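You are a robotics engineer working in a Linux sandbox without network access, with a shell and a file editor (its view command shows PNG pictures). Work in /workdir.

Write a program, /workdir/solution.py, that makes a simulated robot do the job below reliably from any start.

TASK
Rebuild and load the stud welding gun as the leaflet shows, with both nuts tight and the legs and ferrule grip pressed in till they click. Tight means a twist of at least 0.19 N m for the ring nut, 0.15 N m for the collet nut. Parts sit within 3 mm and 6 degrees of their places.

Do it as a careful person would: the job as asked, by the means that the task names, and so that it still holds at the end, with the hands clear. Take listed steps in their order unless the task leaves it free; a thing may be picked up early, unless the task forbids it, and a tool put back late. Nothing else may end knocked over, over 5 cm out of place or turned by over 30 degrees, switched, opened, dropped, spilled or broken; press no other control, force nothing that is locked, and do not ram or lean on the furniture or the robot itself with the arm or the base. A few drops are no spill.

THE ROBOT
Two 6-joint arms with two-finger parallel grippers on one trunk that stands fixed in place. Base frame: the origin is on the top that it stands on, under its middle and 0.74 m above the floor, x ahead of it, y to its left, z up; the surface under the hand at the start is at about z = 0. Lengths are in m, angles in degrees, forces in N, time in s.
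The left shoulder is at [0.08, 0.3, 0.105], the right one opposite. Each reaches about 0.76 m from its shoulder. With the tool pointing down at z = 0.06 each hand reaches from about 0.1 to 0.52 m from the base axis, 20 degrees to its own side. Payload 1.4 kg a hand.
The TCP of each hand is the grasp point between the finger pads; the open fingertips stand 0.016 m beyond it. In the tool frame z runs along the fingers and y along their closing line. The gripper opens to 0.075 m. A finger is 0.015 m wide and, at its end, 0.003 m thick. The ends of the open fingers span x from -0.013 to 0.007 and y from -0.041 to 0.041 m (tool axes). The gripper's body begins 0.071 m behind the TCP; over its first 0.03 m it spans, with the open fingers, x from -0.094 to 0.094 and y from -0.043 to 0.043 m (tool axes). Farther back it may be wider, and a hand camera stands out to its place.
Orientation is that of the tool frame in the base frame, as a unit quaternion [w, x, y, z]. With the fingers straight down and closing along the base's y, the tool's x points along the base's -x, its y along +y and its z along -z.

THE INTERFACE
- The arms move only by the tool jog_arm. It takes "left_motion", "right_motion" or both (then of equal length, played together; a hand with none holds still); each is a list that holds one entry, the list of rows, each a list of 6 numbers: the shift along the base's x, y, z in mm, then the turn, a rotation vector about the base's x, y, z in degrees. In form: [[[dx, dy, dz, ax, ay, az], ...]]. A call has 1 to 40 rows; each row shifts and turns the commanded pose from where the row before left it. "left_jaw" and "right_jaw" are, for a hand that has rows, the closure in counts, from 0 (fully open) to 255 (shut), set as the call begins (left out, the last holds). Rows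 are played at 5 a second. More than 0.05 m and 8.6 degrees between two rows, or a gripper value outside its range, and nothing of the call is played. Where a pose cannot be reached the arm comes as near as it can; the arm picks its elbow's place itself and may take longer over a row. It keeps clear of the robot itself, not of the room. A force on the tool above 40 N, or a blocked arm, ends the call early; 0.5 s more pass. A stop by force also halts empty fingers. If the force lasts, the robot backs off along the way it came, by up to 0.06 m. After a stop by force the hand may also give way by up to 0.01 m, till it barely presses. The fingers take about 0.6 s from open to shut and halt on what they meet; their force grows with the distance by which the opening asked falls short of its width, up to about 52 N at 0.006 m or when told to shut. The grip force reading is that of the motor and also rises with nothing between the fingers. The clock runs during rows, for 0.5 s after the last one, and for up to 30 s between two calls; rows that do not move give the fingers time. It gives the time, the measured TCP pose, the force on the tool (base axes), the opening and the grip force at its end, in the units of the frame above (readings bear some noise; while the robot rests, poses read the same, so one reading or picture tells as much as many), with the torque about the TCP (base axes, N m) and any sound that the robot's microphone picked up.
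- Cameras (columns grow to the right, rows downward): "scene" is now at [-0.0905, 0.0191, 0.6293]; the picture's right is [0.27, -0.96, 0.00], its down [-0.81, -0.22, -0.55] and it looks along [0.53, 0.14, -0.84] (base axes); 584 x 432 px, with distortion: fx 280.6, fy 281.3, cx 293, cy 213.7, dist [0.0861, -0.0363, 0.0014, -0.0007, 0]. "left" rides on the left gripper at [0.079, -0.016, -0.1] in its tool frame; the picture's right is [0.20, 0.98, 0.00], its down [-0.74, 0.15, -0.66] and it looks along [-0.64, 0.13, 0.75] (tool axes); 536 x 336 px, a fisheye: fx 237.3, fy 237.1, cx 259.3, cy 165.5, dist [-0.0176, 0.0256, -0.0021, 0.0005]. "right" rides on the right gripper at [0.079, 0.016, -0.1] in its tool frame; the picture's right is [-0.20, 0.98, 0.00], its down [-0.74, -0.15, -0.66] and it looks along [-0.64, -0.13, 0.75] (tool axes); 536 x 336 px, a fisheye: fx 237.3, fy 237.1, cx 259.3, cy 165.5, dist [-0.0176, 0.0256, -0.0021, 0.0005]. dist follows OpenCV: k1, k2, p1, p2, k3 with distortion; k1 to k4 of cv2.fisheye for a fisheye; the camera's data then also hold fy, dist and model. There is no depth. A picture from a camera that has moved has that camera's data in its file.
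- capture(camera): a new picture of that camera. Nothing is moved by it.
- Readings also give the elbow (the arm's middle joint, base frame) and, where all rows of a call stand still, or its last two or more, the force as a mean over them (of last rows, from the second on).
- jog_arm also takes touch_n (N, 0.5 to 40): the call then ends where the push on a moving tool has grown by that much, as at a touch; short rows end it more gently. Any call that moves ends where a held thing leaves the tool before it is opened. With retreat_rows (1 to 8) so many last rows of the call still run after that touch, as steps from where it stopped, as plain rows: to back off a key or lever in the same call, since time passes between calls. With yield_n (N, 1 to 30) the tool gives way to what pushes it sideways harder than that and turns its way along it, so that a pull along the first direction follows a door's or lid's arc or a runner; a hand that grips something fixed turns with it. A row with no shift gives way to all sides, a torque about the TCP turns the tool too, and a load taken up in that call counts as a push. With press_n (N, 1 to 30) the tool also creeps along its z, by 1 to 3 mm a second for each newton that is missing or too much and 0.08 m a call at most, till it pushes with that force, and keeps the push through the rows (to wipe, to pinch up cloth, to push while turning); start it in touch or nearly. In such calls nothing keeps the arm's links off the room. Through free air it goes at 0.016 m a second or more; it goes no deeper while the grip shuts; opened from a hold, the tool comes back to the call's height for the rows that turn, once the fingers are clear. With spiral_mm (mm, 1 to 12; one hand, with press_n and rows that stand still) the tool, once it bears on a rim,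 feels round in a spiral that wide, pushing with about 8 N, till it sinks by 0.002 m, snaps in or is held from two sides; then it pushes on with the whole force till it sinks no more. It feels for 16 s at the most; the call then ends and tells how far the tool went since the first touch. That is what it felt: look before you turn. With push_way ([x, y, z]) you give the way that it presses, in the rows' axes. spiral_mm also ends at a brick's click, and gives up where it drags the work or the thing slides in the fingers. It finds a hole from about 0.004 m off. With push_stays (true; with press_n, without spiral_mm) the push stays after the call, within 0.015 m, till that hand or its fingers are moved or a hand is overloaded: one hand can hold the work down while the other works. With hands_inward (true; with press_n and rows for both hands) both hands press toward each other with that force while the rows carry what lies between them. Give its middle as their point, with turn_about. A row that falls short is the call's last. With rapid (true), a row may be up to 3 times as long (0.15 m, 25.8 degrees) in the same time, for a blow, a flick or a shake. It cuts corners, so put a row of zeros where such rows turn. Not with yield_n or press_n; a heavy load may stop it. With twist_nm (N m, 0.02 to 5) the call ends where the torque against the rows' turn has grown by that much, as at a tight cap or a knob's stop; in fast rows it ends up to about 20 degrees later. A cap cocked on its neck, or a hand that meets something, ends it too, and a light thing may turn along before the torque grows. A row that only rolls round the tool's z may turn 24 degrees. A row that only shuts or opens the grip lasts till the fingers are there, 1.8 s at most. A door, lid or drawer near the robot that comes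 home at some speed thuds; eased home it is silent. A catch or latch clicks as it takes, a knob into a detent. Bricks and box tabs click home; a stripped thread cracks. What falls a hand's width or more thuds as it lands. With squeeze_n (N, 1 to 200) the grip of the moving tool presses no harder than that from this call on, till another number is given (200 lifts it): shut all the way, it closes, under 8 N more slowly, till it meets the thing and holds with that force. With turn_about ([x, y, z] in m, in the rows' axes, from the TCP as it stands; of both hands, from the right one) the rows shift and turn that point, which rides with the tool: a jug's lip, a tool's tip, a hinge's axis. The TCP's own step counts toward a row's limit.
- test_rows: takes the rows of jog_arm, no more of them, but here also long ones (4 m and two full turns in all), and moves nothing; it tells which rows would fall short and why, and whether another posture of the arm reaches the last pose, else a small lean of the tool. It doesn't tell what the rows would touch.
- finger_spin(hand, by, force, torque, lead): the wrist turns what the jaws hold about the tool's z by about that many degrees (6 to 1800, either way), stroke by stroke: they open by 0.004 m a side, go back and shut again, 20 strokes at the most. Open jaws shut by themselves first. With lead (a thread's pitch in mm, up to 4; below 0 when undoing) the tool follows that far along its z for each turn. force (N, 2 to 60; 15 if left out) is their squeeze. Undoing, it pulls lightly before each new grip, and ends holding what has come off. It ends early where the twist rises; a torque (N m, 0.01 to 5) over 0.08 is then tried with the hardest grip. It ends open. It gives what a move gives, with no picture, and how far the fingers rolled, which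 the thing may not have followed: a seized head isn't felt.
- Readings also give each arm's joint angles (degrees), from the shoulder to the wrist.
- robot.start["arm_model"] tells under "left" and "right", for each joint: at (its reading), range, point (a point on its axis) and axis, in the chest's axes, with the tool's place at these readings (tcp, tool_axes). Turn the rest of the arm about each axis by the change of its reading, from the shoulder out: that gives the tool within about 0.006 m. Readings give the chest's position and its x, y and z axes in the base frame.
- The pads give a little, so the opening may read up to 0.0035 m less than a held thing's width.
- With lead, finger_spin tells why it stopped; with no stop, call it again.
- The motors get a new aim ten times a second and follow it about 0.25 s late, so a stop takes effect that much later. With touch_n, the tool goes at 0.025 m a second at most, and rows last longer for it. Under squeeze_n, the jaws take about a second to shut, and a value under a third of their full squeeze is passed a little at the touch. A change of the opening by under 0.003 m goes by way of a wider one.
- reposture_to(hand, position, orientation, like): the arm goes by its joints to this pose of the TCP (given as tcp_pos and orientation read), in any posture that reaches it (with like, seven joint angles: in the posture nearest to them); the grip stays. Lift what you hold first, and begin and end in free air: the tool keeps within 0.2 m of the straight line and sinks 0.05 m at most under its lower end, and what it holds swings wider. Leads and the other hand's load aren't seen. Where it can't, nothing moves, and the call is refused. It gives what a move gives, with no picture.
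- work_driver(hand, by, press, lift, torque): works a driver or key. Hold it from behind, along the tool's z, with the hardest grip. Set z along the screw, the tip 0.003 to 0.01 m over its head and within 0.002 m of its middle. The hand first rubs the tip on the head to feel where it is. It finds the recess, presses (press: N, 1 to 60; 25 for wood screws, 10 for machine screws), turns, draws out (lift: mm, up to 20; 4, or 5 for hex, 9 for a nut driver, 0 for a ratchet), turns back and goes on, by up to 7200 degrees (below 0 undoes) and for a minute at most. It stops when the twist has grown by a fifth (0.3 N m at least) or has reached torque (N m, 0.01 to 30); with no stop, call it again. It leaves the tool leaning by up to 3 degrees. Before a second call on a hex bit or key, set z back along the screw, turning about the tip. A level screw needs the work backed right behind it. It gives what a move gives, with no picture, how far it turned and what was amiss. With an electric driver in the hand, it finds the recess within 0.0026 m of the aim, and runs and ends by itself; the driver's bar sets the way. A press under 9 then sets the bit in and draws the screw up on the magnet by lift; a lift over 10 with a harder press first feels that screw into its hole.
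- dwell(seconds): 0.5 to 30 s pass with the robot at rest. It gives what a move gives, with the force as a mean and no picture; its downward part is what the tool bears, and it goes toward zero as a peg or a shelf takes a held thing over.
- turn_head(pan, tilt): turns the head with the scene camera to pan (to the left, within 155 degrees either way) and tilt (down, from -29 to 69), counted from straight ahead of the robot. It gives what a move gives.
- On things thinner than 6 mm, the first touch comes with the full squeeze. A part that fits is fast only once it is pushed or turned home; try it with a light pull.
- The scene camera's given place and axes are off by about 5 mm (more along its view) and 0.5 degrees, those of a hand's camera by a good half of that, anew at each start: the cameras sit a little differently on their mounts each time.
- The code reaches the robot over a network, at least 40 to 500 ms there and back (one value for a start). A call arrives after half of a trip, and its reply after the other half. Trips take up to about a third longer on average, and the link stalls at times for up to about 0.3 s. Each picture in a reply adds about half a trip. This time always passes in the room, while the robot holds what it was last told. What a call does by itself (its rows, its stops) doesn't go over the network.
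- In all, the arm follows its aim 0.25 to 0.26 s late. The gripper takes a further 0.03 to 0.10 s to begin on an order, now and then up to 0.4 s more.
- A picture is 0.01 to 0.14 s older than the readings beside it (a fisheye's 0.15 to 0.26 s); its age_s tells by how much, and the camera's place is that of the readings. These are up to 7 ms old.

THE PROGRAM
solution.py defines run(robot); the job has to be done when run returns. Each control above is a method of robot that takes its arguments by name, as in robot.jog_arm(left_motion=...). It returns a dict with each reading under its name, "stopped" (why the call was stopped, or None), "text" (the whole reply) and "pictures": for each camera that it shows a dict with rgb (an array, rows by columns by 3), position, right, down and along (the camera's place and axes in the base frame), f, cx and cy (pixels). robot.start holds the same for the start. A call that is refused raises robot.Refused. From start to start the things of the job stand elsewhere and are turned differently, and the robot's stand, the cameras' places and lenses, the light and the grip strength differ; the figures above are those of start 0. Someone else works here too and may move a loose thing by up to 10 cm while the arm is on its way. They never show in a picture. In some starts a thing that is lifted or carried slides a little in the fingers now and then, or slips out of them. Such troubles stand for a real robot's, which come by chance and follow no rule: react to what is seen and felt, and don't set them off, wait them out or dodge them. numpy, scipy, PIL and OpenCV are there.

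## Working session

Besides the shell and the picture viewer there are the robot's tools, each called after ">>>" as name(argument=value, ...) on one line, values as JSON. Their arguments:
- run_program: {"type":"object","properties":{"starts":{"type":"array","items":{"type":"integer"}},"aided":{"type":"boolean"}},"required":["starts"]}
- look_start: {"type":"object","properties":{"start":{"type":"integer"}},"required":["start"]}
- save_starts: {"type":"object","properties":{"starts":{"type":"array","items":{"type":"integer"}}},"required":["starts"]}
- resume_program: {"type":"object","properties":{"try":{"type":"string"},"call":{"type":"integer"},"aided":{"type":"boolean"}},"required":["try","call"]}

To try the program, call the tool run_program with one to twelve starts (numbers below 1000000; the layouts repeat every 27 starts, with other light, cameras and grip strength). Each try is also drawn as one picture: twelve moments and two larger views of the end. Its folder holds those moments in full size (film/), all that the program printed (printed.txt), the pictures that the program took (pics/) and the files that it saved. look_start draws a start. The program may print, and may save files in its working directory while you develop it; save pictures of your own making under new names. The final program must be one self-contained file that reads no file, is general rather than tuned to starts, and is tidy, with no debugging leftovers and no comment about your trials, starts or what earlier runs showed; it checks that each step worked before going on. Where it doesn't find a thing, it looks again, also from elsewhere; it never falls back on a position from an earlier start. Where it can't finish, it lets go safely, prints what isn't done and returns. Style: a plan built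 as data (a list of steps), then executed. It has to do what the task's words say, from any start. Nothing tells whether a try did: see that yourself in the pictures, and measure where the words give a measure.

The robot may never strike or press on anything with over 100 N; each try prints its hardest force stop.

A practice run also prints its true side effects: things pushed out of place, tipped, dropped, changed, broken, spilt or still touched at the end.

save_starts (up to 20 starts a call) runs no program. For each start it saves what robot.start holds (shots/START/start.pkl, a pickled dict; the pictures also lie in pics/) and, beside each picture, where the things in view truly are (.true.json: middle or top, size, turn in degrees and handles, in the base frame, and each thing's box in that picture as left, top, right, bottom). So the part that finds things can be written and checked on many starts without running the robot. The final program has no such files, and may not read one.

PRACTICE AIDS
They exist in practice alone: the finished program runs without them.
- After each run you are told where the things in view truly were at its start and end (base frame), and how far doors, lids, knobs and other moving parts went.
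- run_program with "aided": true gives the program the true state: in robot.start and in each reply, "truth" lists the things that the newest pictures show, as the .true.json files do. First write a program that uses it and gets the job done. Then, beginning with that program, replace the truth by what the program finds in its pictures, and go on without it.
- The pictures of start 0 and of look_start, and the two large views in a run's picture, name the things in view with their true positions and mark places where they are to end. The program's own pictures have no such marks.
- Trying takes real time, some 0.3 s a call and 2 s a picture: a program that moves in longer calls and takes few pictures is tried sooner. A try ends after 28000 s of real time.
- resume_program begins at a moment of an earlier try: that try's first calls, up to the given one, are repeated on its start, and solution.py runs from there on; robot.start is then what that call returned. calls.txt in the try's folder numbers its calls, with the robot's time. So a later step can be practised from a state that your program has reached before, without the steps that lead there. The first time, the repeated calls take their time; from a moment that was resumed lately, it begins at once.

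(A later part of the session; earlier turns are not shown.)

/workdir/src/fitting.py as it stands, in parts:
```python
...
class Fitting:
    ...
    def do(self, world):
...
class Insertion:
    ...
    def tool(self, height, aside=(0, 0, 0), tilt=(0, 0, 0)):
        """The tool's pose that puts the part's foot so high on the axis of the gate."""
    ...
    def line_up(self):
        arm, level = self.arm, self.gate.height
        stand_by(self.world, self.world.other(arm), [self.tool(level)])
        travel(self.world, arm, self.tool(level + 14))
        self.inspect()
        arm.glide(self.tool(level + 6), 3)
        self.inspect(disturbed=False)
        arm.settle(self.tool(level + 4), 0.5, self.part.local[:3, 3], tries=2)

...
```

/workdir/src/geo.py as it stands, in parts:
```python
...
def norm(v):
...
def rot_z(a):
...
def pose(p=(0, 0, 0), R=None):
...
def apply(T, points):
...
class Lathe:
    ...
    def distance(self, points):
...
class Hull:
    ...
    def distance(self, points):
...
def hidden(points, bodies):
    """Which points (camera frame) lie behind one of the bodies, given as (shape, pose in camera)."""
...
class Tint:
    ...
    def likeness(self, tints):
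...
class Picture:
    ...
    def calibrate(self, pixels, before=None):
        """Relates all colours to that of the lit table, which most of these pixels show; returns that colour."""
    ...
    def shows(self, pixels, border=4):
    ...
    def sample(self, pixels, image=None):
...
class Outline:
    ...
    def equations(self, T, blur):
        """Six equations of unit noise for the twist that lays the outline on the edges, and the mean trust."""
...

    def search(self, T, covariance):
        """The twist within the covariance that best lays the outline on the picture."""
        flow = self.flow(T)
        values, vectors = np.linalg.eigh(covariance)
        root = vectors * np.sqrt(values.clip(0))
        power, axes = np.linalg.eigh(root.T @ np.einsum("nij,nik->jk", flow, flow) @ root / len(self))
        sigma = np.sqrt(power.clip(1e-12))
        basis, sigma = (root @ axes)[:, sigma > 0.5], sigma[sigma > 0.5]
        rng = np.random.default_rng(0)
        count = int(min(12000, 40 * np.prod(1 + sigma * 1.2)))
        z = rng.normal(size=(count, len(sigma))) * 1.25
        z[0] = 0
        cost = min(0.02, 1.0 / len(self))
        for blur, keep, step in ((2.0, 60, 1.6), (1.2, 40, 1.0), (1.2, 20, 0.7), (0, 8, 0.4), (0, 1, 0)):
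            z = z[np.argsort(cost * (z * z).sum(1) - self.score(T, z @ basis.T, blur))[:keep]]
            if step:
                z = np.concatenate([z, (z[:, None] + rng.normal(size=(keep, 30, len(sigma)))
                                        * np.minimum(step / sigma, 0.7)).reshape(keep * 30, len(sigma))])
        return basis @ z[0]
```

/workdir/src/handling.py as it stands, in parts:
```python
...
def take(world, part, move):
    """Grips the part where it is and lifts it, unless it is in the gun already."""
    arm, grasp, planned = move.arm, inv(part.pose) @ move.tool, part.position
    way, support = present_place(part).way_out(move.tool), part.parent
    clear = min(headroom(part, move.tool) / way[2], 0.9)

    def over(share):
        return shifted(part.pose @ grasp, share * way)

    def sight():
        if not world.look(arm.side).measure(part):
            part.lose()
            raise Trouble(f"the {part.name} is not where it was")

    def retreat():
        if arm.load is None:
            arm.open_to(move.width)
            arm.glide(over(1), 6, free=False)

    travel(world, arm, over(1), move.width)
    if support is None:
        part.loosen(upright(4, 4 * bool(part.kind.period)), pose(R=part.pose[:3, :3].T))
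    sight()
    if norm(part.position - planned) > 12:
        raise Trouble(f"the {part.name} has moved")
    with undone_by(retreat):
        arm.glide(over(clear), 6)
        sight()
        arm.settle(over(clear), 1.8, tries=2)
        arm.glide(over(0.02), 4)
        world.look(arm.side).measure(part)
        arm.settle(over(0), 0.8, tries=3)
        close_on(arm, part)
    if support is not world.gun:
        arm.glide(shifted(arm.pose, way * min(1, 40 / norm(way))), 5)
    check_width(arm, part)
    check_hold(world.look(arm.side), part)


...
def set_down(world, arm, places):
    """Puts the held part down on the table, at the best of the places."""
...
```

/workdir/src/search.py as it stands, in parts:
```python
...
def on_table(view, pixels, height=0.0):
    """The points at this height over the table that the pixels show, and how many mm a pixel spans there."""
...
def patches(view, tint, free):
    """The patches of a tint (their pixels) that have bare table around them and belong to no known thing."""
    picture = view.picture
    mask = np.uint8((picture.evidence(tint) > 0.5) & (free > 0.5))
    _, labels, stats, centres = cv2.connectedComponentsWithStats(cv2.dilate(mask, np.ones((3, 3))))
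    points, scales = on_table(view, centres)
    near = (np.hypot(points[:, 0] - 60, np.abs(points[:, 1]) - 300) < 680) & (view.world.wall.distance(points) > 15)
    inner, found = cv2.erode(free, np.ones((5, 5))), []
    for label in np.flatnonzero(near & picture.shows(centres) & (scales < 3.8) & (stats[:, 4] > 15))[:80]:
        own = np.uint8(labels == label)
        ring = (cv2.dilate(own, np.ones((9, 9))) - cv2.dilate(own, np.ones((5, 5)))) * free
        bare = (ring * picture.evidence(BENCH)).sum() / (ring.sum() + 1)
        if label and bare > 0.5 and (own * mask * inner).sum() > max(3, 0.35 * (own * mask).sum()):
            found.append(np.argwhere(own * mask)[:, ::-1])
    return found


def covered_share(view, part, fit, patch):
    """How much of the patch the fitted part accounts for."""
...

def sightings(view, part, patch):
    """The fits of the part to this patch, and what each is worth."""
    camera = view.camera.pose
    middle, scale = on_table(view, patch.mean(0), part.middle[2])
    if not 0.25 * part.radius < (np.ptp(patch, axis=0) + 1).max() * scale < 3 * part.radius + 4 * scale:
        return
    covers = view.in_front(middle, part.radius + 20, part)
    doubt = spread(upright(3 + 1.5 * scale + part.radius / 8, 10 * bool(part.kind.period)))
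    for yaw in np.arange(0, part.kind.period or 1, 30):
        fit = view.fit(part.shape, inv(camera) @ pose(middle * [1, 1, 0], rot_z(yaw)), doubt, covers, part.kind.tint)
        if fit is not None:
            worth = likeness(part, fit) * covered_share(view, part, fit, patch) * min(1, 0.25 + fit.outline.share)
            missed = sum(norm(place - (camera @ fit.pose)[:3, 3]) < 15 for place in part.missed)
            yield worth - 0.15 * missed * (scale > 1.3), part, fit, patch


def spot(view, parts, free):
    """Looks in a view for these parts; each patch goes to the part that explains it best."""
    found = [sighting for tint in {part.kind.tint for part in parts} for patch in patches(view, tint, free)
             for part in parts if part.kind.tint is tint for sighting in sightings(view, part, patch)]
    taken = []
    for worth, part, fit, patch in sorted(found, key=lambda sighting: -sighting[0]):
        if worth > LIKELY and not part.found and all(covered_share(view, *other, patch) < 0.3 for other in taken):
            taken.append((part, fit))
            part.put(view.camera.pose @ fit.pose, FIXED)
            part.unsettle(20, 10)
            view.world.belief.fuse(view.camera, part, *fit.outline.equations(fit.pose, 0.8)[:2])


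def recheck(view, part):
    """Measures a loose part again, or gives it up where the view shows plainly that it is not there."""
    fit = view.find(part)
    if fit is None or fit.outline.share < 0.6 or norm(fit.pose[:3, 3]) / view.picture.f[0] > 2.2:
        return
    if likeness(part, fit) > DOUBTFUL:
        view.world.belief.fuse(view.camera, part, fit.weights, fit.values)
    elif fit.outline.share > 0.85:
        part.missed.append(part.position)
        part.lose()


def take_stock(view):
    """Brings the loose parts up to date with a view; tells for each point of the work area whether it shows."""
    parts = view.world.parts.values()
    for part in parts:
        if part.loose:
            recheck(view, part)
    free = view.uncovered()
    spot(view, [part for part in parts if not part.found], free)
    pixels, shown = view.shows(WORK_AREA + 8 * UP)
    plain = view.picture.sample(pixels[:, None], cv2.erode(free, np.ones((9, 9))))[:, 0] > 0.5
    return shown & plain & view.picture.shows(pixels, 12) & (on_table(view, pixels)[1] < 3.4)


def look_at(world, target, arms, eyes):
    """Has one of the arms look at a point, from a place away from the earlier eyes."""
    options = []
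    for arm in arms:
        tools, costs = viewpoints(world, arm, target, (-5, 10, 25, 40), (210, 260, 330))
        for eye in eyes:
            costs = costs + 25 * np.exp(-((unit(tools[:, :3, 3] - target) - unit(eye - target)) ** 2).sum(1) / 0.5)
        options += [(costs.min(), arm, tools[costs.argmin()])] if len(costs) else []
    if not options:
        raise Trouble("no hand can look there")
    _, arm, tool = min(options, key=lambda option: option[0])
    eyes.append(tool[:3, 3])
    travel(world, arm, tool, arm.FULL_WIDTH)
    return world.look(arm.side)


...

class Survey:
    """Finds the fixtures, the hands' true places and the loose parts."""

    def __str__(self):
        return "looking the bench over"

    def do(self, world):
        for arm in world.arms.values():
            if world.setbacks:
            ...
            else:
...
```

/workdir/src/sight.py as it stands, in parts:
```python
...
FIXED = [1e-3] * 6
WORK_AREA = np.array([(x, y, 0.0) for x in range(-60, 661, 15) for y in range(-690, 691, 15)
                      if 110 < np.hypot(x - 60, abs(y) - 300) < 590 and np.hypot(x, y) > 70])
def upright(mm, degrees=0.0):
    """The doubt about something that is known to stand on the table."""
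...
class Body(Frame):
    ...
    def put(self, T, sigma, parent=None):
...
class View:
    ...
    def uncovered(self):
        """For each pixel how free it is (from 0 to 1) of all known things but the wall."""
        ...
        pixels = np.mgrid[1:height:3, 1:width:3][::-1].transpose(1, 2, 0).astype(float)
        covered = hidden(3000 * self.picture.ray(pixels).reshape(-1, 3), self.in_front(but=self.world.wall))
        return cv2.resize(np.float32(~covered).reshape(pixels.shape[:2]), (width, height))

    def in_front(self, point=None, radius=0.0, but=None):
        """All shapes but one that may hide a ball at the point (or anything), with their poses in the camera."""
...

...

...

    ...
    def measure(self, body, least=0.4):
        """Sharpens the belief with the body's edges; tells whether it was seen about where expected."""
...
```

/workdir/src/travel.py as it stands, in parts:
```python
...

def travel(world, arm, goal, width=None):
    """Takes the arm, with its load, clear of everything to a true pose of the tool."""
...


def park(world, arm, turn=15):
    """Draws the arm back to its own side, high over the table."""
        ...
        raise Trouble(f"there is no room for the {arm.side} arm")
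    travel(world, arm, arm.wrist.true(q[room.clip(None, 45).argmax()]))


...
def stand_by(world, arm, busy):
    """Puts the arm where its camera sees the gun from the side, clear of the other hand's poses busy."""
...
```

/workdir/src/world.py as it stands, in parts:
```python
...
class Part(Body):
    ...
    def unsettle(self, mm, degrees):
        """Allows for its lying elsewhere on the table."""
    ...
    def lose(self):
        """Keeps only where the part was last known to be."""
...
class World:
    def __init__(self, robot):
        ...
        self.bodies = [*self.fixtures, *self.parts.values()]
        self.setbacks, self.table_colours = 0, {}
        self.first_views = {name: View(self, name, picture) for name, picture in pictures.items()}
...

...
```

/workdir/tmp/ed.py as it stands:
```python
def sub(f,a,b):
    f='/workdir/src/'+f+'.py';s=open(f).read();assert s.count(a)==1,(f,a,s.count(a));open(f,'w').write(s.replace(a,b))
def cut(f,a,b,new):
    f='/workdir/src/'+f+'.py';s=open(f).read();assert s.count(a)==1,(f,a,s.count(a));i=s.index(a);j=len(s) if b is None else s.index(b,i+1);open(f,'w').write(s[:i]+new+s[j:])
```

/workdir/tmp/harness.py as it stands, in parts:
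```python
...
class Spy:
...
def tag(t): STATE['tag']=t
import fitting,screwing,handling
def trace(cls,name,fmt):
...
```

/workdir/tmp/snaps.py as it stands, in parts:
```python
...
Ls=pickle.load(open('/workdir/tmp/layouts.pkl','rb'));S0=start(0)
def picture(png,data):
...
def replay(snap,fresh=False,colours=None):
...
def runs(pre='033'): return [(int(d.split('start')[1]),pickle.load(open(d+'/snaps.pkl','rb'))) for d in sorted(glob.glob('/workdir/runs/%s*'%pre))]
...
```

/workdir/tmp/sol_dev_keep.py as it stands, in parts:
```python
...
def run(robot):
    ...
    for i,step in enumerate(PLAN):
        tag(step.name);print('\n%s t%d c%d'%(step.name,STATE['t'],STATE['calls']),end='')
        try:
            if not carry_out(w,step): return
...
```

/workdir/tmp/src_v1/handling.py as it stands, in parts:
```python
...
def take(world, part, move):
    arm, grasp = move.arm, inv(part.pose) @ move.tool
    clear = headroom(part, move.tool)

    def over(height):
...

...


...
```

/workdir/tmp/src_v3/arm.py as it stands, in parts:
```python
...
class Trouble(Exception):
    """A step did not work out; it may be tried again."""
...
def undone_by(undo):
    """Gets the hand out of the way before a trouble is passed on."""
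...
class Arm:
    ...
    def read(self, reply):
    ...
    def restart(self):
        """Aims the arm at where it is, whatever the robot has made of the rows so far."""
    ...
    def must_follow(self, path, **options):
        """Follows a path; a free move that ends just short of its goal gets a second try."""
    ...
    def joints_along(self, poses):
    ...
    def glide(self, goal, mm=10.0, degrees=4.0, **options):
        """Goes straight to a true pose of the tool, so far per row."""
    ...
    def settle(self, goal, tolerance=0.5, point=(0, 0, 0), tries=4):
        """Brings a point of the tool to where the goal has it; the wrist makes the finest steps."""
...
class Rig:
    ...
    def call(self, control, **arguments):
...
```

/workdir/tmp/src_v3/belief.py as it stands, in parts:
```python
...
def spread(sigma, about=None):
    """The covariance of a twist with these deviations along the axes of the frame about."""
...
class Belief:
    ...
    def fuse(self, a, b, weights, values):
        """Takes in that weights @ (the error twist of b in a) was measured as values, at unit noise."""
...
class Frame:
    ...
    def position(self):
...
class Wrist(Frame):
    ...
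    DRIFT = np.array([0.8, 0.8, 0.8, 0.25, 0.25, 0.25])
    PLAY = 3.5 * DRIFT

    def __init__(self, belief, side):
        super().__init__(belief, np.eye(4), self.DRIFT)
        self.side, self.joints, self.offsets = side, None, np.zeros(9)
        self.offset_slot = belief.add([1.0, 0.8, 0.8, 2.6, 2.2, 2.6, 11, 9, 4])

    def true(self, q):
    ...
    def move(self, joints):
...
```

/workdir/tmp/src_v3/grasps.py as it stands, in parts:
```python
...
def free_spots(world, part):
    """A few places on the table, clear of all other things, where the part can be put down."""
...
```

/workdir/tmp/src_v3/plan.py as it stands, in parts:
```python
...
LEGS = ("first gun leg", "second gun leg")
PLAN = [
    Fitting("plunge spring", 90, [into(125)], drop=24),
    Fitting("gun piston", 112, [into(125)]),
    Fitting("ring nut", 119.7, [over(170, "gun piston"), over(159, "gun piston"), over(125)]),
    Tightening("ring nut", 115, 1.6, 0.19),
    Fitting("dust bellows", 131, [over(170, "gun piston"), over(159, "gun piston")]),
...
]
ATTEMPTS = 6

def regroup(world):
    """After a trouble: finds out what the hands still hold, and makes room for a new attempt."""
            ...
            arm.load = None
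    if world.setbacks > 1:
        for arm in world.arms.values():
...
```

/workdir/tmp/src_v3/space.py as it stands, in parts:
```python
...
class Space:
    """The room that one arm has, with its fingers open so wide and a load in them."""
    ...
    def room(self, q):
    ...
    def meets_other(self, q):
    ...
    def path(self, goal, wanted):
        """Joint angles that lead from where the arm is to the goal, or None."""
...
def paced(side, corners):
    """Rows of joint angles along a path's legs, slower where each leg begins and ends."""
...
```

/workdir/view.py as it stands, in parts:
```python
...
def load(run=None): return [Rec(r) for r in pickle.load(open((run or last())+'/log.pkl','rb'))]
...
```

View /workdir/tmp/a.png

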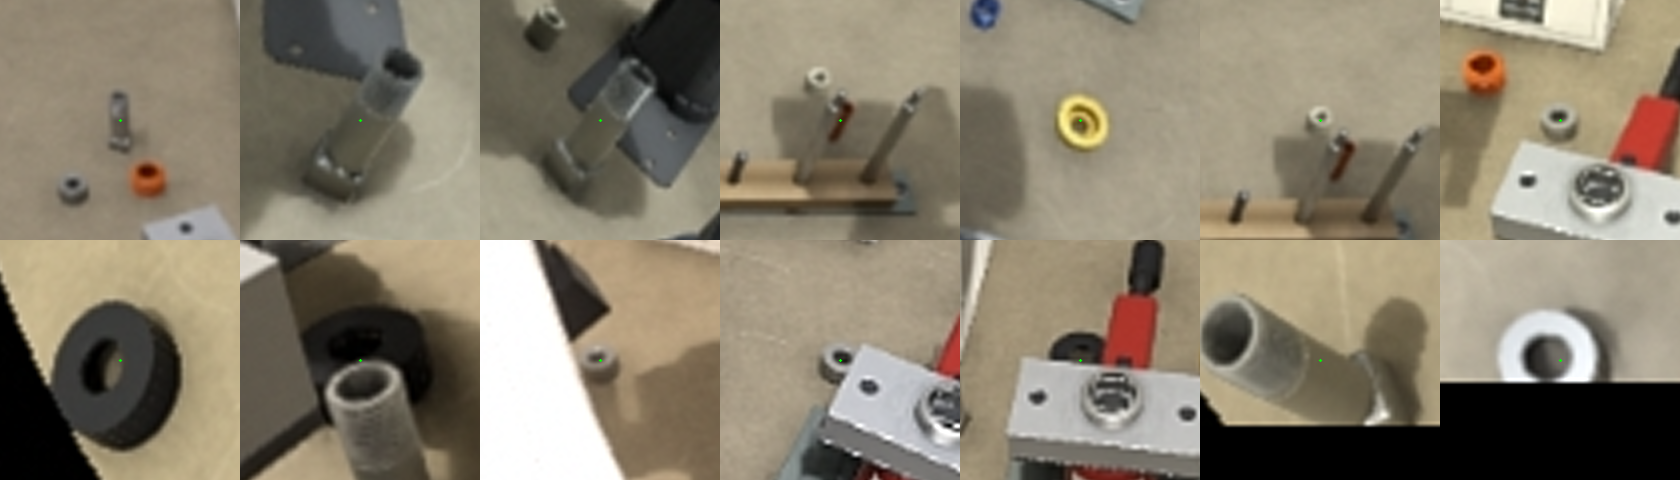

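```bash
cd /workdir && cat > tmp/t.py <<'EOF'
from ed import *
cut('sight','''        covered = hidden(3000''','''    def in_front(''','''        covered = hidden(3000 * self.picture.ray(pixels).reshape(-1, 3), self.in_front(but=self.world.wall))
        return cv2.resize(np.float32(~covered.reshape(pixels.shape[:2]) & self.picture.shows(pixels)), (width, height))

''')
sub('search','(scales < 3.8)','(scales < 4.3)')
cut('search','def sightings(','def recheck(','''def sightings(view, part, patch):
    """The fits of the part to this patch, and what each is worth."""
    camera, kind = view.camera.pose, part.kind
    for height in np.array([0.5] if kind.tint is not SILVER or kind.height < kind.width else [0.15, 0.5, 0.9]) * kind.height:
        middle, scale = on_table(view, patch.mean(0), height)
        if not 0.25 * part.radius < (np.ptp(patch, axis=0) + 1).max() * scale < 3 * part.radius + 6 * scale:
            continue
        covers = view.in_front(middle, part.radius + 20, part)
        doubt = spread(upright(3 + 1.5 * scale + part.radius / 12, 15 * bool(kind.period)))
        for yaw in np.arange(0, kind.period or 1, 45):
            fit = view.fit(part.shape, inv(camera) @ pose(middle * [1, 1, 0], rot_z(yaw)), doubt, covers, kind.tint)
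            if fit is not None:
                worth = likeness(part, fit) * covered_share(view, part, fit, patch) * min(1, 0.3 + fit.outline.share)
                missed = sum(norm(place - (camera @ fit.pose)[:3, 3]) < 15 for place in part.missed)
                yield worth - 0.15 * missed * (scale > 1.3), part, fit, patch


def spot(view, parts, free):
    """Looks in a view for these parts; each patch goes to the part that explains it best.

    Returns the places of the sightings that are too weak to go by."""
    found = [sighting for tint in {part.kind.tint for part in parts} for patch in patches(view, tint, free)
             for part in parts if part.kind.tint is tint for sighting in sightings(view, part, patch)]
    taken, hints = [], {}
    for worth, part, fit, patch in sorted(found, key=lambda sighting: -sighting[0]):
        if worth < 0.45 or part.found or any(covered_share(view, *other, patch) > 0.3 for other in taken):
            continue
        if worth < LIKELY:
            hints.setdefault(part, apply(view.camera.pose @ fit.pose, part.middle))
            continue
        taken.append((part, fit))
        part.put(view.camera.pose @ fit.pose, FIXED)
        part.unsettle(20, 10)
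        view.world.belief.fuse(view.camera, part, *fit.outline.equations(fit.pose, 0.8)[:2])
    return list(hints.values())


''')
cut('search','def take_stock(','def look_at(','''def take_stock(view):
    """Brings the loose parts up to date with a view, and learns where the missing ones can hardly be."""
    world = view.world
    for part in world.parts.values():
        if part.loose:
            recheck(view, part)
    missing = [part for part in world.parts.values() if not part.found]
    if missing:
        free = view.uncovered()
        hints = spot(view, missing, free)
        pixels, shown = view.shows(WORK_AREA + 8 * UP)
        shown &= view.picture.sample(pixels[:, None], cv2.erode(free, np.ones((9, 9))))[:, 0] > 0.5
        world.chance *= 1 - shown * np.interp(on_table(view, pixels)[1], (1.5, 3, 4.3), (0.9, 0.75, 0))
        for hint in hints:
            world.chance += 20 * world.chance.mean() * around(hint, 30)


def around(point, reach):
    """Weights for the work area that fall off with the distance from a point."""
    return np.exp(-((WORK_AREA - point)[:, :2] ** 2).sum(1) / reach ** 2)


''')
cut('search','def search(','class Survey','''def expect(world, centre, reach):
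    """Takes the missing parts to be most likely within reach of the centre."""
    gaps = np.min([body.distance(WORK_AREA + 8 * UP) for body in world.fixtures], 0)
    world.chance = (gaps > 6) * (0.02 + around(centre, reach))


def search(world, parts, looks):
    """Looks with the hands, and now and then with the head, where the missing parts are likeliest to be."""
    spots, eyes = WORK_AREA[::5], []
    nearness = np.array([around(point, 60) for point in spots])
    for look in range(looks):
        if all(part.found for part in parts):
            return
        with suppress(Trouble):
            if look % 5 == 0:
                take_stock(world.look("scene"))
            else:
                best = (nearness @ world.chance).argmax()
                world.chance *= 1 - 0.5 * nearness[best]
                take_stock(look_at(world, spots[best] + 8 * UP, world.arms.values(), eyes))


def locate(world, part):
    expect(world, part.position, 170)
    search(world, [part], 10)
    if not part.found:
        raise Trouble(f"the {part.name} is nowhere to be seen")


''')
cut('search','        take_stock(view)\n        world.rig',None,'''        expect(world, world.gun.position, 400)
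        take_stock(view)
        world.rig.call("turn_head", pan=0, tilt=60)
        for arm in world.arms.values():
            calibrate(world, arm)
            park(world, arm)
        search(world, world.parts.values(), 10)
''')
sub('world','self.setbacks, self.table_colours = 0, {}','self.setbacks, self.table_colours, self.chance = 0, {}, np.ones(len(WORK_AREA))')
cut('travel','def travel(','def park(','''def travel(world, arm, goal, width=None, shove=True):
    """Takes the arm, with its load, clear of everything to a true pose of the tool.

    Tells whether the other arm had to make way."""
    q, other = arm.joints_along([goal])[0], world.other(arm)
    if np.abs(arm.bias).max() > 1.3:
        arm.restart()
    space = Space(world, arm, max(arm.width, width or 0), None if arm.load is None else (arm.load, arm.load.local))
    unsure = np.sqrt(np.trace(world.belief.doubt(None, arm.wrist)[:3, :3]))
    way = not space.meets_other(q) and (space.path(q, 22 + unsure) or space.path(q, 10 + unsure / 2))
    if way:
        arm.must_follow(paced(arm.side, way), **({} if width is None else dict(width=width, squeeze_n=200)))
    elif shove and other.load is None:
        park(world, other, shove=False)
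        travel(world, arm, goal, width, False)
    else:
        raise Trouble(f"no free way for the {arm.side} arm")
    return not way


''')
sub('travel','def park(world, arm, turn=15):','def park(world, arm, turn=15, shove=True):')
sub('travel','q[room.clip(None, 45).argmax()]))','q[room.clip(None, 45).argmax()]), shove=shove)')
sub('fitting','''        travel(self.world, arm, self.tool(level + 14))
''','''        if travel(self.world, arm, self.tool(level + 14)):
            stand_by(self.world, self.world.other(arm), [self.tool(level)])
''')
cut('handling','''    def sight():''','''    def retreat():''','''    def sight():
        view = world.look(arm.side)
        if not view.measure(part):
            part.lose()
        return view

    def must_be_there():
        if not part.found:
            raise Trouble(f"the {part.name} is not where it was")

''')
cut('handling','''    if support is None:
        part.loosen''','''        arm.settle(over(clear)''','''    if support is None:
        part.unsettle(4, 4)
    take_stock(sight())
    must_be_there()
    for other in world.parts.values():
        if other.loose and norm(other.position - planned.get(other, np.inf)) > 12 and (
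                other is part or norm(other.position - part.position) < 130):
            raise Trouble(f"the {other.name} has moved")
    with undone_by(retreat):
        arm.glide(over(clear), 6)
        sight()
        must_be_there()
''')
sub('handling','''    arm, grasp, planned = move.arm, inv(part.pose) @ move.tool, part.position
''','''    arm, grasp = move.arm, inv(part.pose) @ move.tool
    planned = {other: other.position for other in world.parts.values() if other.loose}
''')
sub('belief','''        self.offset_slot = belief.add([1.0, 0.8, 0.8, 2.6, 2.2, 2.6, 11, 9, 4])
''','''        self.offset_slot = belief.add(self.OFFSETS)

    def forget(self, share):
        """Doubts what has been learnt of the offsets by a share of their first doubt."""
        self.belief.covariance[self.offset_slot, self.offset_slot] += spread(share * self.OFFSETS)
''')
sub('belief','''    PLAY = 3.5 * DRIFT
''','''    PLAY = 3.5 * DRIFT
    OFFSETS = np.array([1.0, 0.8, 0.8, 2.6, 2.2, 2.6, 11, 9, 4])
''')
sub('plan','''PLAN = [
''','''PLAN = [
    Survey(),
''')
cut('plan','''    if world.setbacks > 1:''',None,'''    if world.setbacks > 1 and world.gun.found:
        for arm in world.arms.values():
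            with suppress(Trouble):
                if arm.load is None and world.setbacks % 3 == 0:
                    arm.wrist.forget(0.4)
                    calibrate(world, arm)
                park(world, arm)


def carry_out(world, step):
    """Does one step of the plan, trying again after a trouble; tells whether it is done."""
    for world.setbacks in range(ATTEMPTS):
        try:
            if world.setbacks:
                regroup(world)
            step.do(world)
            return True
        except Trouble as trouble:
            print(f"While {step}: {trouble}.")
    return False


def stand_down(world):
    """Puts down what a hand still holds, and takes both hands clear."""
    for arm in world.arms.values():
        with suppress(Trouble):
            if arm.load is not None:
                set_down(world, arm, free_spots(world, arm.load))
    for arm in world.arms.values():
        with suppress(Trouble):
            park(world, arm)


def run(robot):
    world = World(robot)
    left = list(PLAN)
    while left and carry_out(world, left[0]):
        left.pop(0)
    stand_down(world)
    print("Not done: " + ", ".join(map(str, left)) + "." if left else "The gun is rebuilt and loaded.")
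''')
sub('plan','ATTEMPTS = 6','ATTEMPTS = 8')
EOF
./py tmp/t.py
cat > build.py <<'EOF'
import re,sys
ORDER='geo kinematics belief things arm sight space world grasps travel fixtures search handling fitting screwing plan'.split()
out=open('/workdir/src/head.txt').read()
for m in ORDER:
    s=open(f'/workdir/src/{m}.py').read()
    s=re.sub(r'^from \w+ import \*\n+','',s)
    out+=s.rstrip()+'\n\n\n'
open(sys.argv[1] if len(sys.argv)>1 else '/workdir/solution.py','w').write(out.rstrip()+'\n')
EOF
cat > src/head.txt <<'EOF'
"""Rebuilds and loads the stud welding gun in the order of its leaflet.

The job is the list PLAN at the end of this file. All things are found by their colours and measured by
their edges; one filter keeps the true places of the hands, cameras and parts.
"""
EOF
cat > tmp/sol_dev.py <<'EOF'
import sys
sys.path[:0]=['/workdir/tmp']
from harness import *
import plan,search,travel as tv
_carry=plan.carry_out
def carry(w,step):
    n=getattr(step,'name','survey');tag(n);print('\n%s t%d c%d'%(n,STATE['t'],STATE['calls']),end='')
    try: return _carry(w,step)
    finally:
        if n=='survey':
            print('',' '.join('%s%s'%(p.name.split()[-1][:3],p.position[:2].round().astype(int).tolist() if p.found else 'NO') for p in w.parts.values() if p.name not in IN_RACK).replace(', ',','),end='')
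plan.carry_out=carry
@guarded
def run(robot): plan.run(Spy(robot))
EOF
cp tmp/sol_dev.py solution.py; cat > tmp/t.py <<'EOF'
from snaps import *
RS=dict(runs())
for s,i in ((57,0),(70,4),(54,4),(54,0)):
    w,v=replay(RS[s][i]);T=Ls[s%27]
    for q in w.parts.values(): q.missed=[];q.found=q.name in IN_RACK
    take_stock(v);print([(p.name,round(norm(p.position-T[p.name][:3,3]))) for p in w.parts.values() if p.loose])
EOF
./py tmp/t.py; python3 build.py tmp/built.py && python3 -c "import sys;sys.path.insert(0,'tmp');import built" && wc -l tmp/built.py
```

```text
[('plunge spring', 1), ('gun piston', 3), ('ring nut', 1), ('dust bellows', 2), ('stud collet', 1), ('collet nut', 2), ('foot plate', 1), ('ferrule grip', 2), ('ceramic ferrule', 6)]
[('ring nut', 2), ('dust bellows', 1), ('collet nut', 2), ('ferrule grip', 9), ('ceramic ferrule', 3)]
[('plunge spring', 5), ('ring nut', 5), ('dust bellows', 4), ('stud collet', 2), ('ceramic ferrule', 3)]
[('plunge spring', 3), ('gun piston', 3), ('ring nut', 5), ('dust bellows', 5), ('stud collet', 1), ('foot plate', 1), ('ferrule grip', 1), ('ceramic ferrule', 2)]
2465 tmp/built.py
```

>>> run_program(starts=[108,112,115,124,129], aided=true)

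```text
start 108: the program ran to its end; ended at 1246 s after 627 calls; force stops 0; side effects: none; picture: runs/034_start108/film.png
truly, at the start (base frame, m): plunge spring middle [0.274, 0.303, 0.011], turned -62.0 degrees; gun piston middle [0.202, 0.465, 0.029], turned -114.0 degrees; dust bellows middle [0.445, 0.298, 0.011], turned -103.0 degrees; stud collet middle [0.171, 0.168, 0.019], turned 14.0 degrees; long weld stud middle [0.33, -0.095, 0.029], turned -90.0 degrees; foot plate middle [0.358, 0.032, 0.006], turned 22.0 degrees; ceramic ferrule middle [0.177, -0.135, 0.008], turned -148.0 degrees; ring nut middle [0.316, 0.484, 0.008], turned -40.0 degrees; collet nut middle [0.417, 0.228, 0.008], turned -96.0 degrees; gun leg middle [0.33, -0.145, 0.063], turned -90.0 degrees; gun leg middle [0.33, -0.195, 0.063], turned -90.0 degrees; ferrule grip middle [0.41, -0.078, 0.01], turned -79.0 degrees; leaflet middle [0.587, 0.433, 0.133], turned -87.0 degrees
truly, at the end (base frame, m): dust bellows middle [0.28, 0.15, 0.142], turned -142.0 degrees; long weld stud middle [0.28, 0.15, 0.198], turned -40.0 degrees; foot plate middle [0.28, 0.15, 0.2], turned -90.0 degrees; ceramic ferrule middle [0.177, -0.135, 0.008], turned -148.0 degrees; ring nut middle [0.28, 0.15, 0.123], turned -108.0 degrees; collet nut middle [0.28, 0.15, 0.166], turned -108.0 degrees; gun leg middle [0.28, 0.196, 0.149], turned -100.0 degrees; gun leg middle [0.28, 0.104, 0.149], turned -30.0 degrees; ferrule grip middle [0.2, -0.033, 0.01], turned -112.0 degrees; leaflet middle [0.587, 0.433, 0.133], turned -87.0 degrees

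survey t0 c0 spr[272,307] pis[199,468] nut[313,489] bel[444,304] col[171,171] nut[416,233] pla[359,36] gri[411,-73] fer[179,-133]
plunge spring t52 c15 125:121.8 d=113.7
gun piston t94 c38 125:120.7 d=110.4 seat [ 0.3  0.1 -0.8  0.2  0.2]
ring nut t140 c63 170:166.2 159:155.3 125:120.5 d=119.3 seat [-0.1  0.3 -1.  -0.3 -0.2]
ring nut t190 c92 left sl0 84..-156 turned 1080 True 0.45 seat [ 0.1 -0.2 -0.9 -0.1 -0. ]
dust bellows t318 c137 170:167.2 159:156.7 d=131.3 seat [-1.6  0.  -0.8 -0.1  0.5]
stud collet t371 c168 170:168.1 d=153.9 seat [ 0.5  0.1 -0.4  0.2 -0.1]
collet nut t416 c195 192:189.1 179:175.5 170:167.3 d=160.4 seat [-0.4  0.6 -0.8  0.4 -0.4]
collet nut t463 c224 left sl20 42..-108 turned 1087 True 0.45 seat [ 0.1  0.3 -0.6  0.4  0.5]
long weld stud t607 c288 192:188.3 d=172.4 seat [-0.1  0.2 -0.1 -0.4  0.4]
first gun leg t656 c319 114:113.8 d=90.7 click=89.2 seat [ 1.   0.4  0.3  0.2 -0.3]
second gun leg t712 c349 SLID [-2.1 -0.  -0.1 -0.   1.   0. ] 114:113.4 d=88.8 click=88.8 seat [-0.2 -0.4 -0.8  0.1  0.2]
foot plate t766 c378 223:219.5 208:205.4 d=194.7 seat [-0.2  0.  -1.1  0.1 -0.3]
ferrule grip t823 c406 223:219.4 213:210.4 205:202.0 d=196.0While fitting the ferrule grip: the ferrule grip did not click.
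 223:219.4 213:210.7 205:202.1 d=196.2While fitting the ferrule grip: the ferrule grip did not click.
 223:219.8 213:209.3 205:206.0/197.2 d=196.3While fitting the ferrule grip: the ferrule grip did not click.
 223:219.1 213:208.3 205:205.2 d=195.9While fitting the ferrule grip: the ferrule grip did not click.
 223:218.9 213:209.4 205:202.0 d=195.6While fitting the ferrule grip: the ferrule grip did not click.
 223:219.2 213:208.7 205:201.4 d=195.8While fitting the ferrule grip: the ferrule grip did not click.
 223:219.4 213:209.4 205:201.4 d=196.3While fitting the ferrule grip: the ferrule grip did not click.
 223:219.6 213:209.3 205:201.2 d=196.0While fitting the ferrule grip: the ferrule grip did not click.
Not done: fitting the ferrule grip, fitting the ceramic ferrule.
real 954 s cpu 111 s

start 112: the program ran to its end; ended at 1048 s after 524 calls; force stops 0; side effects: none; picture: runs/034_start112/film.png
truly, at the start (base frame, m): plunge spring middle [0.289, 0.103, 0.011], turned 148.0 degrees; gun piston middle [0.548, 0.463, 0.029], turned 81.0 degrees; dust bellows middle [0.503, 0.338, 0.011], turned 164.0 degrees; stud collet middle [0.147, 0.043, 0.019], turned -47.0 degrees; long weld stud middle [0.237, -0.018, 0.029], turned -135.0 degrees; foot plate middle [0.214, 0.214, 0.006], turned 142.0 degrees; ceramic ferrule middle [0.375, -0.115, 0.008], turned 102.0 degrees; ring nut middle [0.285, 0.404, 0.008], turned 18.0 degrees; collet nut middle [0.292, 0.302, 0.008], turned 13.0 degrees; gun leg middle [0.202, -0.053, 0.063], turned -135.0 degrees; gun leg middle [0.166, -0.088, 0.063], turned -135.0 degrees; ferrule grip middle [0.373, 0.039, 0.01], turned -177.0 degrees; leaflet middle [0.778, 0.255, 0.133], turned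 -134.0 degrees
truly, at the end (base frame, m): gun piston middle [0.375, 0.191, 0.141], turned 44.0 degrees; dust bellows middle [0.375, 0.191, 0.142], turned 158.0 degrees; stud collet middle [0.375, 0.191, 0.173], turned -3.0 degrees; long weld stud middle [0.375, 0.191, 0.198], turned -35.0 degrees; foot plate middle [0.374, 0.191, 0.2], turned -135.0 degrees; ceramic ferrule middle [0.375, 0.191, 0.214], turned 138.0 degrees; ring nut middle [0.375, 0.191, 0.123], turned -35.0 degrees; collet nut middle [0.375, 0.191, 0.166], turned -42.0 degrees; gun leg middle [0.407, 0.223, 0.149], turned -95.0 degrees; gun leg middle [0.342, 0.158, 0.149], turned -66.0 degrees; ferrule grip middle [0.374, 0.191, 0.205], turned 178.0 degrees

survey t0 c0 spr[285,109] pis[538,470] nut[277,411] bel[497,346] col[142,47] nut[286,308] pla[209,219] gri[369,44] fer[372,-109]
plunge spring t47 c15 SLID [ 1.6 -0.  -0.1  0.   5.2 -0. ] 125:120.4 d=112.8
gun piston t96 c40 125:122.1 d=110.6 seat [-0.9 -0.4 -0.9 -0.5  0.6]
ring nut t137 c67While fitting the ring nut: the ring nut is not where it was.
 170:163.4 159:152.9 125:118.9 d=118.6 seat [ 0.   0.  -1.   0.1  0.3]
ring nut t201 c104 left sl0 150..-90 turned 1075 True 0.63 seat [ 0.1 -0.4 -1.1 -0.5  0.7]
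dust bellows t334 c153 170:166.1 159:153.7 d=130.1 seat [-1.3  1.  -0.7  0.2  0.7]
stud collet t380 c179 170:166.8 d=153.2 seat [ 0.2  0.2 -0.8  0.3  0.8]
collet nut t427 c204 192:187.0 179:174.9 170:165.5 d=160.2 seat [ 0.2  0.3 -1.1 -1.2  1.9]
collet nut t476 c234 left sl20 102..-42 turned 1090 True 0.53 seat [ 0.   0.4 -0.4  0.7  1.6]
long weld stud t625 c300 192:187.3 d=171.7 seat [ 0.1 -0.1 -0.4 -0.3 -0. ]
first gun leg t669 c325 114:112.2 d=90.7 click=89.4 seat [-0.1  0.3 -0.3  0.4  0.4]
second gun leg t723 c353 114:113.7 d=90.9 click=89.4 seat [ 0.2 -0.6 -0.7 -0.6 -0.4]
foot plate t779 c384 223:219.4 208:205.5 d=193.3 seat [-1.9 -0.1 -1.4 -0.2  0.3]
ferrule grip t887 c436 223:220.1 213:209.8 205:203.7 d=193.7 click=193.7 seat [-1.   1.1 -0.4 -0.1  0.8]
ceramic ferrule t938 c466While fitting the ceramic ferrule: the ceramic ferrule is not where it was.
 SLID [-5.   0.   4.4 -0.3  3.   0. ] 223:220.5 214.5:212.7/208.6 d=209.4 seat [ 0.3  0.8 -1.2 -1.1  1. ]The gun is rebuilt and loaded.
real 768 s cpu 104 s

start 115: the program ran to its end; ended at 1295 s after 674 calls; force stops 0; side effects: none; picture: runs/034_start115/film.png
truly, at the start (base frame, m): plunge spring middle [0.454, 0.294, 0.011], turned 123.0 degrees; gun piston middle [0.366, 0.306, 0.029], turned -150.0 degrees; dust bellows middle [0.35, 0.233, 0.011], turned 58.0 degrees; stud collet middle [0.295, -0.112, 0.019], turned -29.0 degrees; long weld stud middle [0.38, -0.145, 0.029], turned -90.0 degrees; foot plate middle [0.192, 0.204, 0.006], turned -143.0 degrees; ceramic ferrule middle [0.234, 0.077, 0.008], turned 138.0 degrees; ring nut middle [0.238, -0.033, 0.008], turned 55.0 degrees; collet nut middle [0.242, 0.355, 0.008], turned 104.0 degrees; gun leg middle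 [0.38, -0.195, 0.063], turned -90.0 degrees; gun leg middle [0.38, -0.245, 0.063], turned -90.0 degrees; ferrule grip middle [0.489, -0.18, 0.01], turned 116.0 degrees; leaflet middle [0.623, 0.329, 0.133], turned -96.0 degrees
truly, at the end (base frame, m): gun piston middle [0.33, 0.1, 0.141], turned 180.0 degrees; dust bellows middle [0.33, 0.1, 0.142], turned 20.0 degrees; stud collet middle [0.33, 0.1, 0.173], turned -8.0 degrees; long weld stud middle [0.33, 0.1, 0.198], turned -58.0 degrees; foot plate middle [0.33, 0.1, 0.2], turned -90.0 degrees; ceramic ferrule middle [0.33, 0.1, 0.214], turned 178.0 degrees; ring nut middle [0.33, 0.1, 0.123], turned 76.0 degrees; collet nut middle [0.33, 0.1, 0.166], turned -6.0 degrees; gun leg middle [0.33, 0.146, 0.149], turned -110.0 degrees; gun leg middle [0.33, 0.054, 0.149], turned -20.0 degrees; ferrule grip middle [0.33, 0.1, 0.205], turned 156.0 degrees

survey t0 c0 spr[452,301] pis[365,313] nut[242,-27] bel[351,240] col[300,-105] nut[243,362] pla[193,209] gri[488,-169] fer[237,83]
plunge spring t54 c15 125:118.6 d=112.6
gun piston t97 c40 125:122.2 d=111.0 seat [-0.7  0.7 -1.   0.4  0.2]
ring nut t138 c68 170:166.2 159:154.9 125:118.8 d=118.6 seat [ 0.4 -0.2 -1.4  0.3 -0.1]
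ring nut t192 c99 left sl0 78..-156 turned 1084 True 0.52 seat [ 0.1 -0.1 -0.6 -0.4 -0.4]
dust bellows t336 c153 170:166.7 159:156.6 d=131.0 seat [-1.  -0.2 -0.9 -0.5  0.3]
stud collet t385 c182 170:166.8 d=153.4 seat [ 0.1  0.6 -0.2 -0.1  0.1]
collet nut t433 c213 192:188.3 179:173.6 170:164.8 d=161.0 seat [-0.4 -0.3 -0.9 -0.   0.7]
collet nut t482 c241 left sl20 36..-108 turned 1089 True 0.40 seat [ 0.2  0.  -0.6  0.7 -0.7]
long weld stud t627 c306 192:189.3 d=172.7 seat [-0.1  0.1 -0.8  0.2  0.1]
first gun leg t679 c335 SLID [-2.9 -0.  -1.1  0.   0.7 -0. ] 114:114.6 SLID [ 2.7  0.   0.8  0.  -2.1 -0. ]/114.6/114.7 114:114.3/104.0 d=90.7 click=88.8 seat [-0.1  0.1 -0.8 -0.1  0. ]
second gun leg t782 c397 114:110.5 d=90.5 click=90.5 seat [-0.4 -0.1  0.3 -0.2 -0.3]
foot plate t832 c424 223:218.5 208:202.5 d=194.6 seat [-0.2 -0.1 -0.4 -0.   0.4]
ferrule grip t882 c452While fitting the ferrule grip: the ferrule grip has moved.
 SLID [ 2.8 -0.1 -1.3  0.   4.5  0. ] 223:219.4 213:210.7 205:203.5 d=196.3 [! 488 stopped in row 3 (right hand): the arm was blocked]While fitting the ferrule grip: the right arm was stopped.
 223:216.8 213:207.9 205:203.7 d=195.0 [! 513 stopped in row 2 (right hand): the arm was blocked snap]While fitting the ferrule grip: the right arm was stopped.
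 223:215.8 213:208.9 205:199.5 d=198.2 [! 544 stopped in row 2 (right hand): the arm was blocked]While fitting the ferrule grip: the right arm was stopped.
 223:216.3 213:209.5 205:209.3/197.3 d=196.9 [! 576 stopped in row 6 (right hand): the arm was blocked]While fitting the ferrule grip: the right arm was stopped.
 SLID [-0.4 -0.  -2.1  0.1  0.7  0. ] 223:220.7 205:213.1 SLID [-0.5  0.   2.6 -0.8 -0.1  0. ]/196.2 d=196.4 [! 611 stopped in row 6 (right hand): the arm was blocked (hand on something outside)] [! 612  pop]While fitting the ferrule grip: the right arm was stopped.
 SLID [-8.3 -0.1  1.7 -0.7 -1.4 -0. ] 223:223.9/208.5 205:207.1 d=197.6 click=193.0 seat [ 0.5 -0.5 -0.1  0.3  0.3]
ceramic ferrule t1242 c646 223:218.4 214.5:210.5 d=208.1 seat [-0.5  0.3 -0.4  0.7 -0.4]The gun is rebuilt and loaded.
real 1025 s cpu 121 s

start 124: the program ran to its end; ended at 57 s after 18 calls; force stops 0; side effects: none; picture: runs/034_start124/film.png
truly, at the start (base frame, m): plunge spring middle [0.228, 0.234, 0.011], turned 93.0 degrees; gun piston middle [0.068, -0.144, 0.029], turned -18.0 degrees; dust bellows middle [0.365, -0.066, 0.011], turned 15.0 degrees; stud collet middle [0.343, -0.248, 0.019], turned -88.0 degrees; long weld stud middle [0.33, -0.395, 0.029], turned -90.0 degrees; foot plate middle [0.06, -0.472, 0.006], turned 49.0 degrees; ceramic ferrule middle [0.124, -0.224, 0.008], turned 75.0 degrees; ring nut middle [0.292, -0.008, 0.008], turned -87.0 degrees; collet nut middle [0.156, -0.146, 0.008], turned 90.0 degrees; gun leg middle [0.33, -0.445, 0.063], turned -90.0 degrees; gun leg middle [0.33, -0.495, 0.063], turned -90.0 degrees; ferrule grip middle [0.392, -0.553, 0.01], turned -39.0 degrees; leaflet middle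 [0.518, 0.097, 0.133], turned -91.0 degrees
truly, at the end (base frame, m): plunge spring middle [0.228, 0.234, 0.011], turned 93.0 degrees; gun piston middle [0.068, -0.144, 0.029], turned -18.0 degrees; dust bellows middle [0.365, -0.066, 0.011], turned 15.0 degrees; stud collet middle [0.343, -0.248, 0.019], turned -88.0 degrees; long weld stud middle [0.33, -0.395, 0.029], turned -90.0 degrees; ceramic ferrule middle [0.124, -0.224, 0.008], turned 75.0 degrees; ring nut middle [0.292, -0.008, 0.008], turned -87.0 degrees; collet nut middle [0.156, -0.146, 0.008], turned 90.0 degrees; gun leg middle [0.33, -0.445, 0.063], turned -90.0 degrees; gun leg middle [0.33, -0.495, 0.063], turned -90.0 degrees; ferrule grip middle [0.392, -0.553, 0.01], turned -39.0 degrees

survey t0 c0 spr[232,234] pis[73,-148] nut[296,-9] bel[370,-68] col[348,-250] nut[161,-148] plaNO gri[397,-553] fer[129,-227]
  File "/workdir/src/search.py", line 193, in do
    search(world, world.parts.values(), 10)
    ~~~~~~^^^^^^^^^^^^^^^^^^^^^^^^^^^^^^^^^
  File "/workdir/src/search.py", line 158, in search
    take_stock(look_at(world, spots[best] + 8 * UP, world.arms.values(), eyes))
               ~~~~~~~^^^^^^^^^^^^^^^^^^^^^^^^^^^^^^^^^^^^^^^^^^^^^^^^^^^^^^^^
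  File "/workdir/src/search.py", line 120, in look_at
    tools, costs = viewpoints(world, arm, target, (-5, 10, 25, 40), (210, 260, 330))
                   ~~~~~~~~~~^^^^^^^^^^^^^^^^^^^^^^^^^^^^^^^^^^^^^^^^^^^^^^^^^^^^^^^
  File "/workdir/src/travel.py", line 51, in viewpoints
    return tools, costs + (30 - space.room(q)).clip(0) / 2
                                ~~~~~~~~~~^^^
  File "/workdir/src/space.py", line 64, in room
    return self.margins(q).min(1)
           ~~~~~~~~~~~~^^^
  File "/workdir/src/space.py", line 61, in margins
    return self.gaps(q) - self.UNSEEN * np.eye(8)[-1]
           ~~~~~~~~~^^^
  File "/workdir/src/space.py", line 50, in gaps
    near = (np.min([body.distance(flat[:, :3]) for body in self.bodies], 0) - flat[:, 3]).reshape(len(q), -1)
ValueError: cannot reshape array of size 0 into shape (0,newaxis)

real 53 s cpu 15 s

start 129: the program ran to its end; ended at 1050 s after 579 calls; force stops 0; side effects: none; picture: runs/034_start129/film.png
truly, at the start (base frame, m): plunge spring middle [0.231, -0.118, 0.011], turned -104.0 degrees; gun piston middle [0.139, 0.098, 0.029], turned 101.0 degrees; dust bellows middle [0.114, 0.169, 0.011], turned -106.0 degrees; stud collet middle [0.477, -0.272, 0.019], turned 139.0 degrees; long weld stud middle [0.442, -0.117, 0.029], turned -45.0 degrees; foot plate middle [0.304, -0.277, 0.006], turned 157.0 degrees; ceramic ferrule middle [0.341, 0.065, 0.008], turned -24.0 degrees; ring nut middle [0.208, 0.245, 0.008], turned 174.0 degrees; collet nut middle [0.076, 0.035, 0.008], turned 146.0 degrees; gun leg middle [0.477, -0.152, 0.063], turned -45.0 degrees; gun leg middle [0.513, -0.187, 0.063], turned -45.0 degrees; ferrule grip middle [0.207, -0.171, 0.01],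 turned 74.0 degrees; leaflet middle [0.265, 0.417, 0.133], turned -42.0 degrees
truly, at the end (base frame, m): dust bellows middle [0.233, 0.022, 0.142], turned -151.0 degrees; long weld stud middle [0.233, 0.022, 0.198], turned -65.0 degrees; foot plate middle [0.233, 0.022, 0.2], turned -45.0 degrees; ceramic ferrule middle [0.232, 0.022, 0.214], turned 51.0 degrees; ring nut middle [0.233, 0.021, 0.123], turned 170.0 degrees; collet nut middle [0.233, 0.021, 0.166], turned -139.0 degrees; gun leg middle [0.201, 0.054, 0.149], turned -15.0 degrees; gun leg middle [0.266, -0.011, 0.149], turned 24.0 degrees; ferrule grip middle [0.233, 0.022, 0.205], turned 89.0 degrees; leaflet middle [0.265, 0.417, 0.133], turned -42.0 degrees

survey t0 c0 spr[229,-116] pis[139,101] nut[207,247] bel[113,172] col[474,-272] nut[74,38] pla[301,-275] gri[205,-168] fer[341,66]
plunge spring t55 c18 SLID [ -2.2   0.   -1.1   0.2 -10.3   0. ] 125:123.1 d=112.6
gun piston t121 c46 125:121.6 d=110.5 seat [ 0.1  0.2 -1.2  0.2 -0. ]
ring nut t158 c73While fitting the ring nut: no free way for the left arm.
While fitting the ring nut: no free way for the left arm.
 170:167.0 159:156.0 125:120.5 d=119.2 seat [-0.1 -0.7 -0.6 -0.4  0.3]
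ring nut t227 c112 right sl5 132..-102 turned 1080 True 0.70 seat [-0.2  0.8 -1.2  0.2 -0.2]
dust bellows t361 c167 SLID [ 2.1 -0.3 -0.   0.1 -5.4 -0. ]While fitting the dust bellows: no free way for the left arm.
While fitting the dust bellows: no free way for the left arm.
 170:170.1/168.3/169.2 170:169.9/169.7/158.5 159:155.3 d=132.1 seat [ 0.4  0.1 -0.7  0.2  0. ]
stud collet t473 c243 170:166.1 d=153.2 seat [-0.   0.5 -0.6  0.7  1.4]
collet nut t511 c270 192:187.4 179:175.2 170:166.5 d=161.3 seat [-0.  -0.5 -0.9  0.1 -0.7]
collet nut t554 c298 left sl25 -36..-162 turned 1084 True 0.50 seat [ 0.   0.6 -0.5  0.2  1. ]
long weld stud t693 c369 192:187.9 d=172.7 seat [ 0.3  0.2 -0.2 -0.1 -0.2]
first gun leg t736 c399 114:112.0 d=91.7 click=90.1 seat [ 0.2  0.2  0.1 -0.1 -0.4]
second gun leg t784 c431 114:113.8 d=91.0 click=89.4 seat [-0.2 -0.   1.2  0.2  0.3]
foot plate t833 c461 223:218.7 208:206.6 d=194.7 seat [ 0.6 -0.1 -0.2 -0.8 -0.3]
ferrule grip t880 c490 SLID [-2.8  0.1  1.4 -0.2 -1.3 -0. ] 223:219.3 213:208.8 205:201.3 d=194.3 click=194.3 seat [ 0.5  0.5 -0.3 -0.1  0.5]
ceramic ferrule t944 c525While fitting the ceramic ferrule: the ceramic ferrule is not where it was.
 SLID [ 3.9 -0.1  0.  -0.3 -1.3  0. ] 223:220.1 214.5:212.3 d=209.1 seat [ 1.3  1.3 -1.3  1.6 -1.2]The gun is rebuilt and loaded.
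real 805 s cpu 113 s
```

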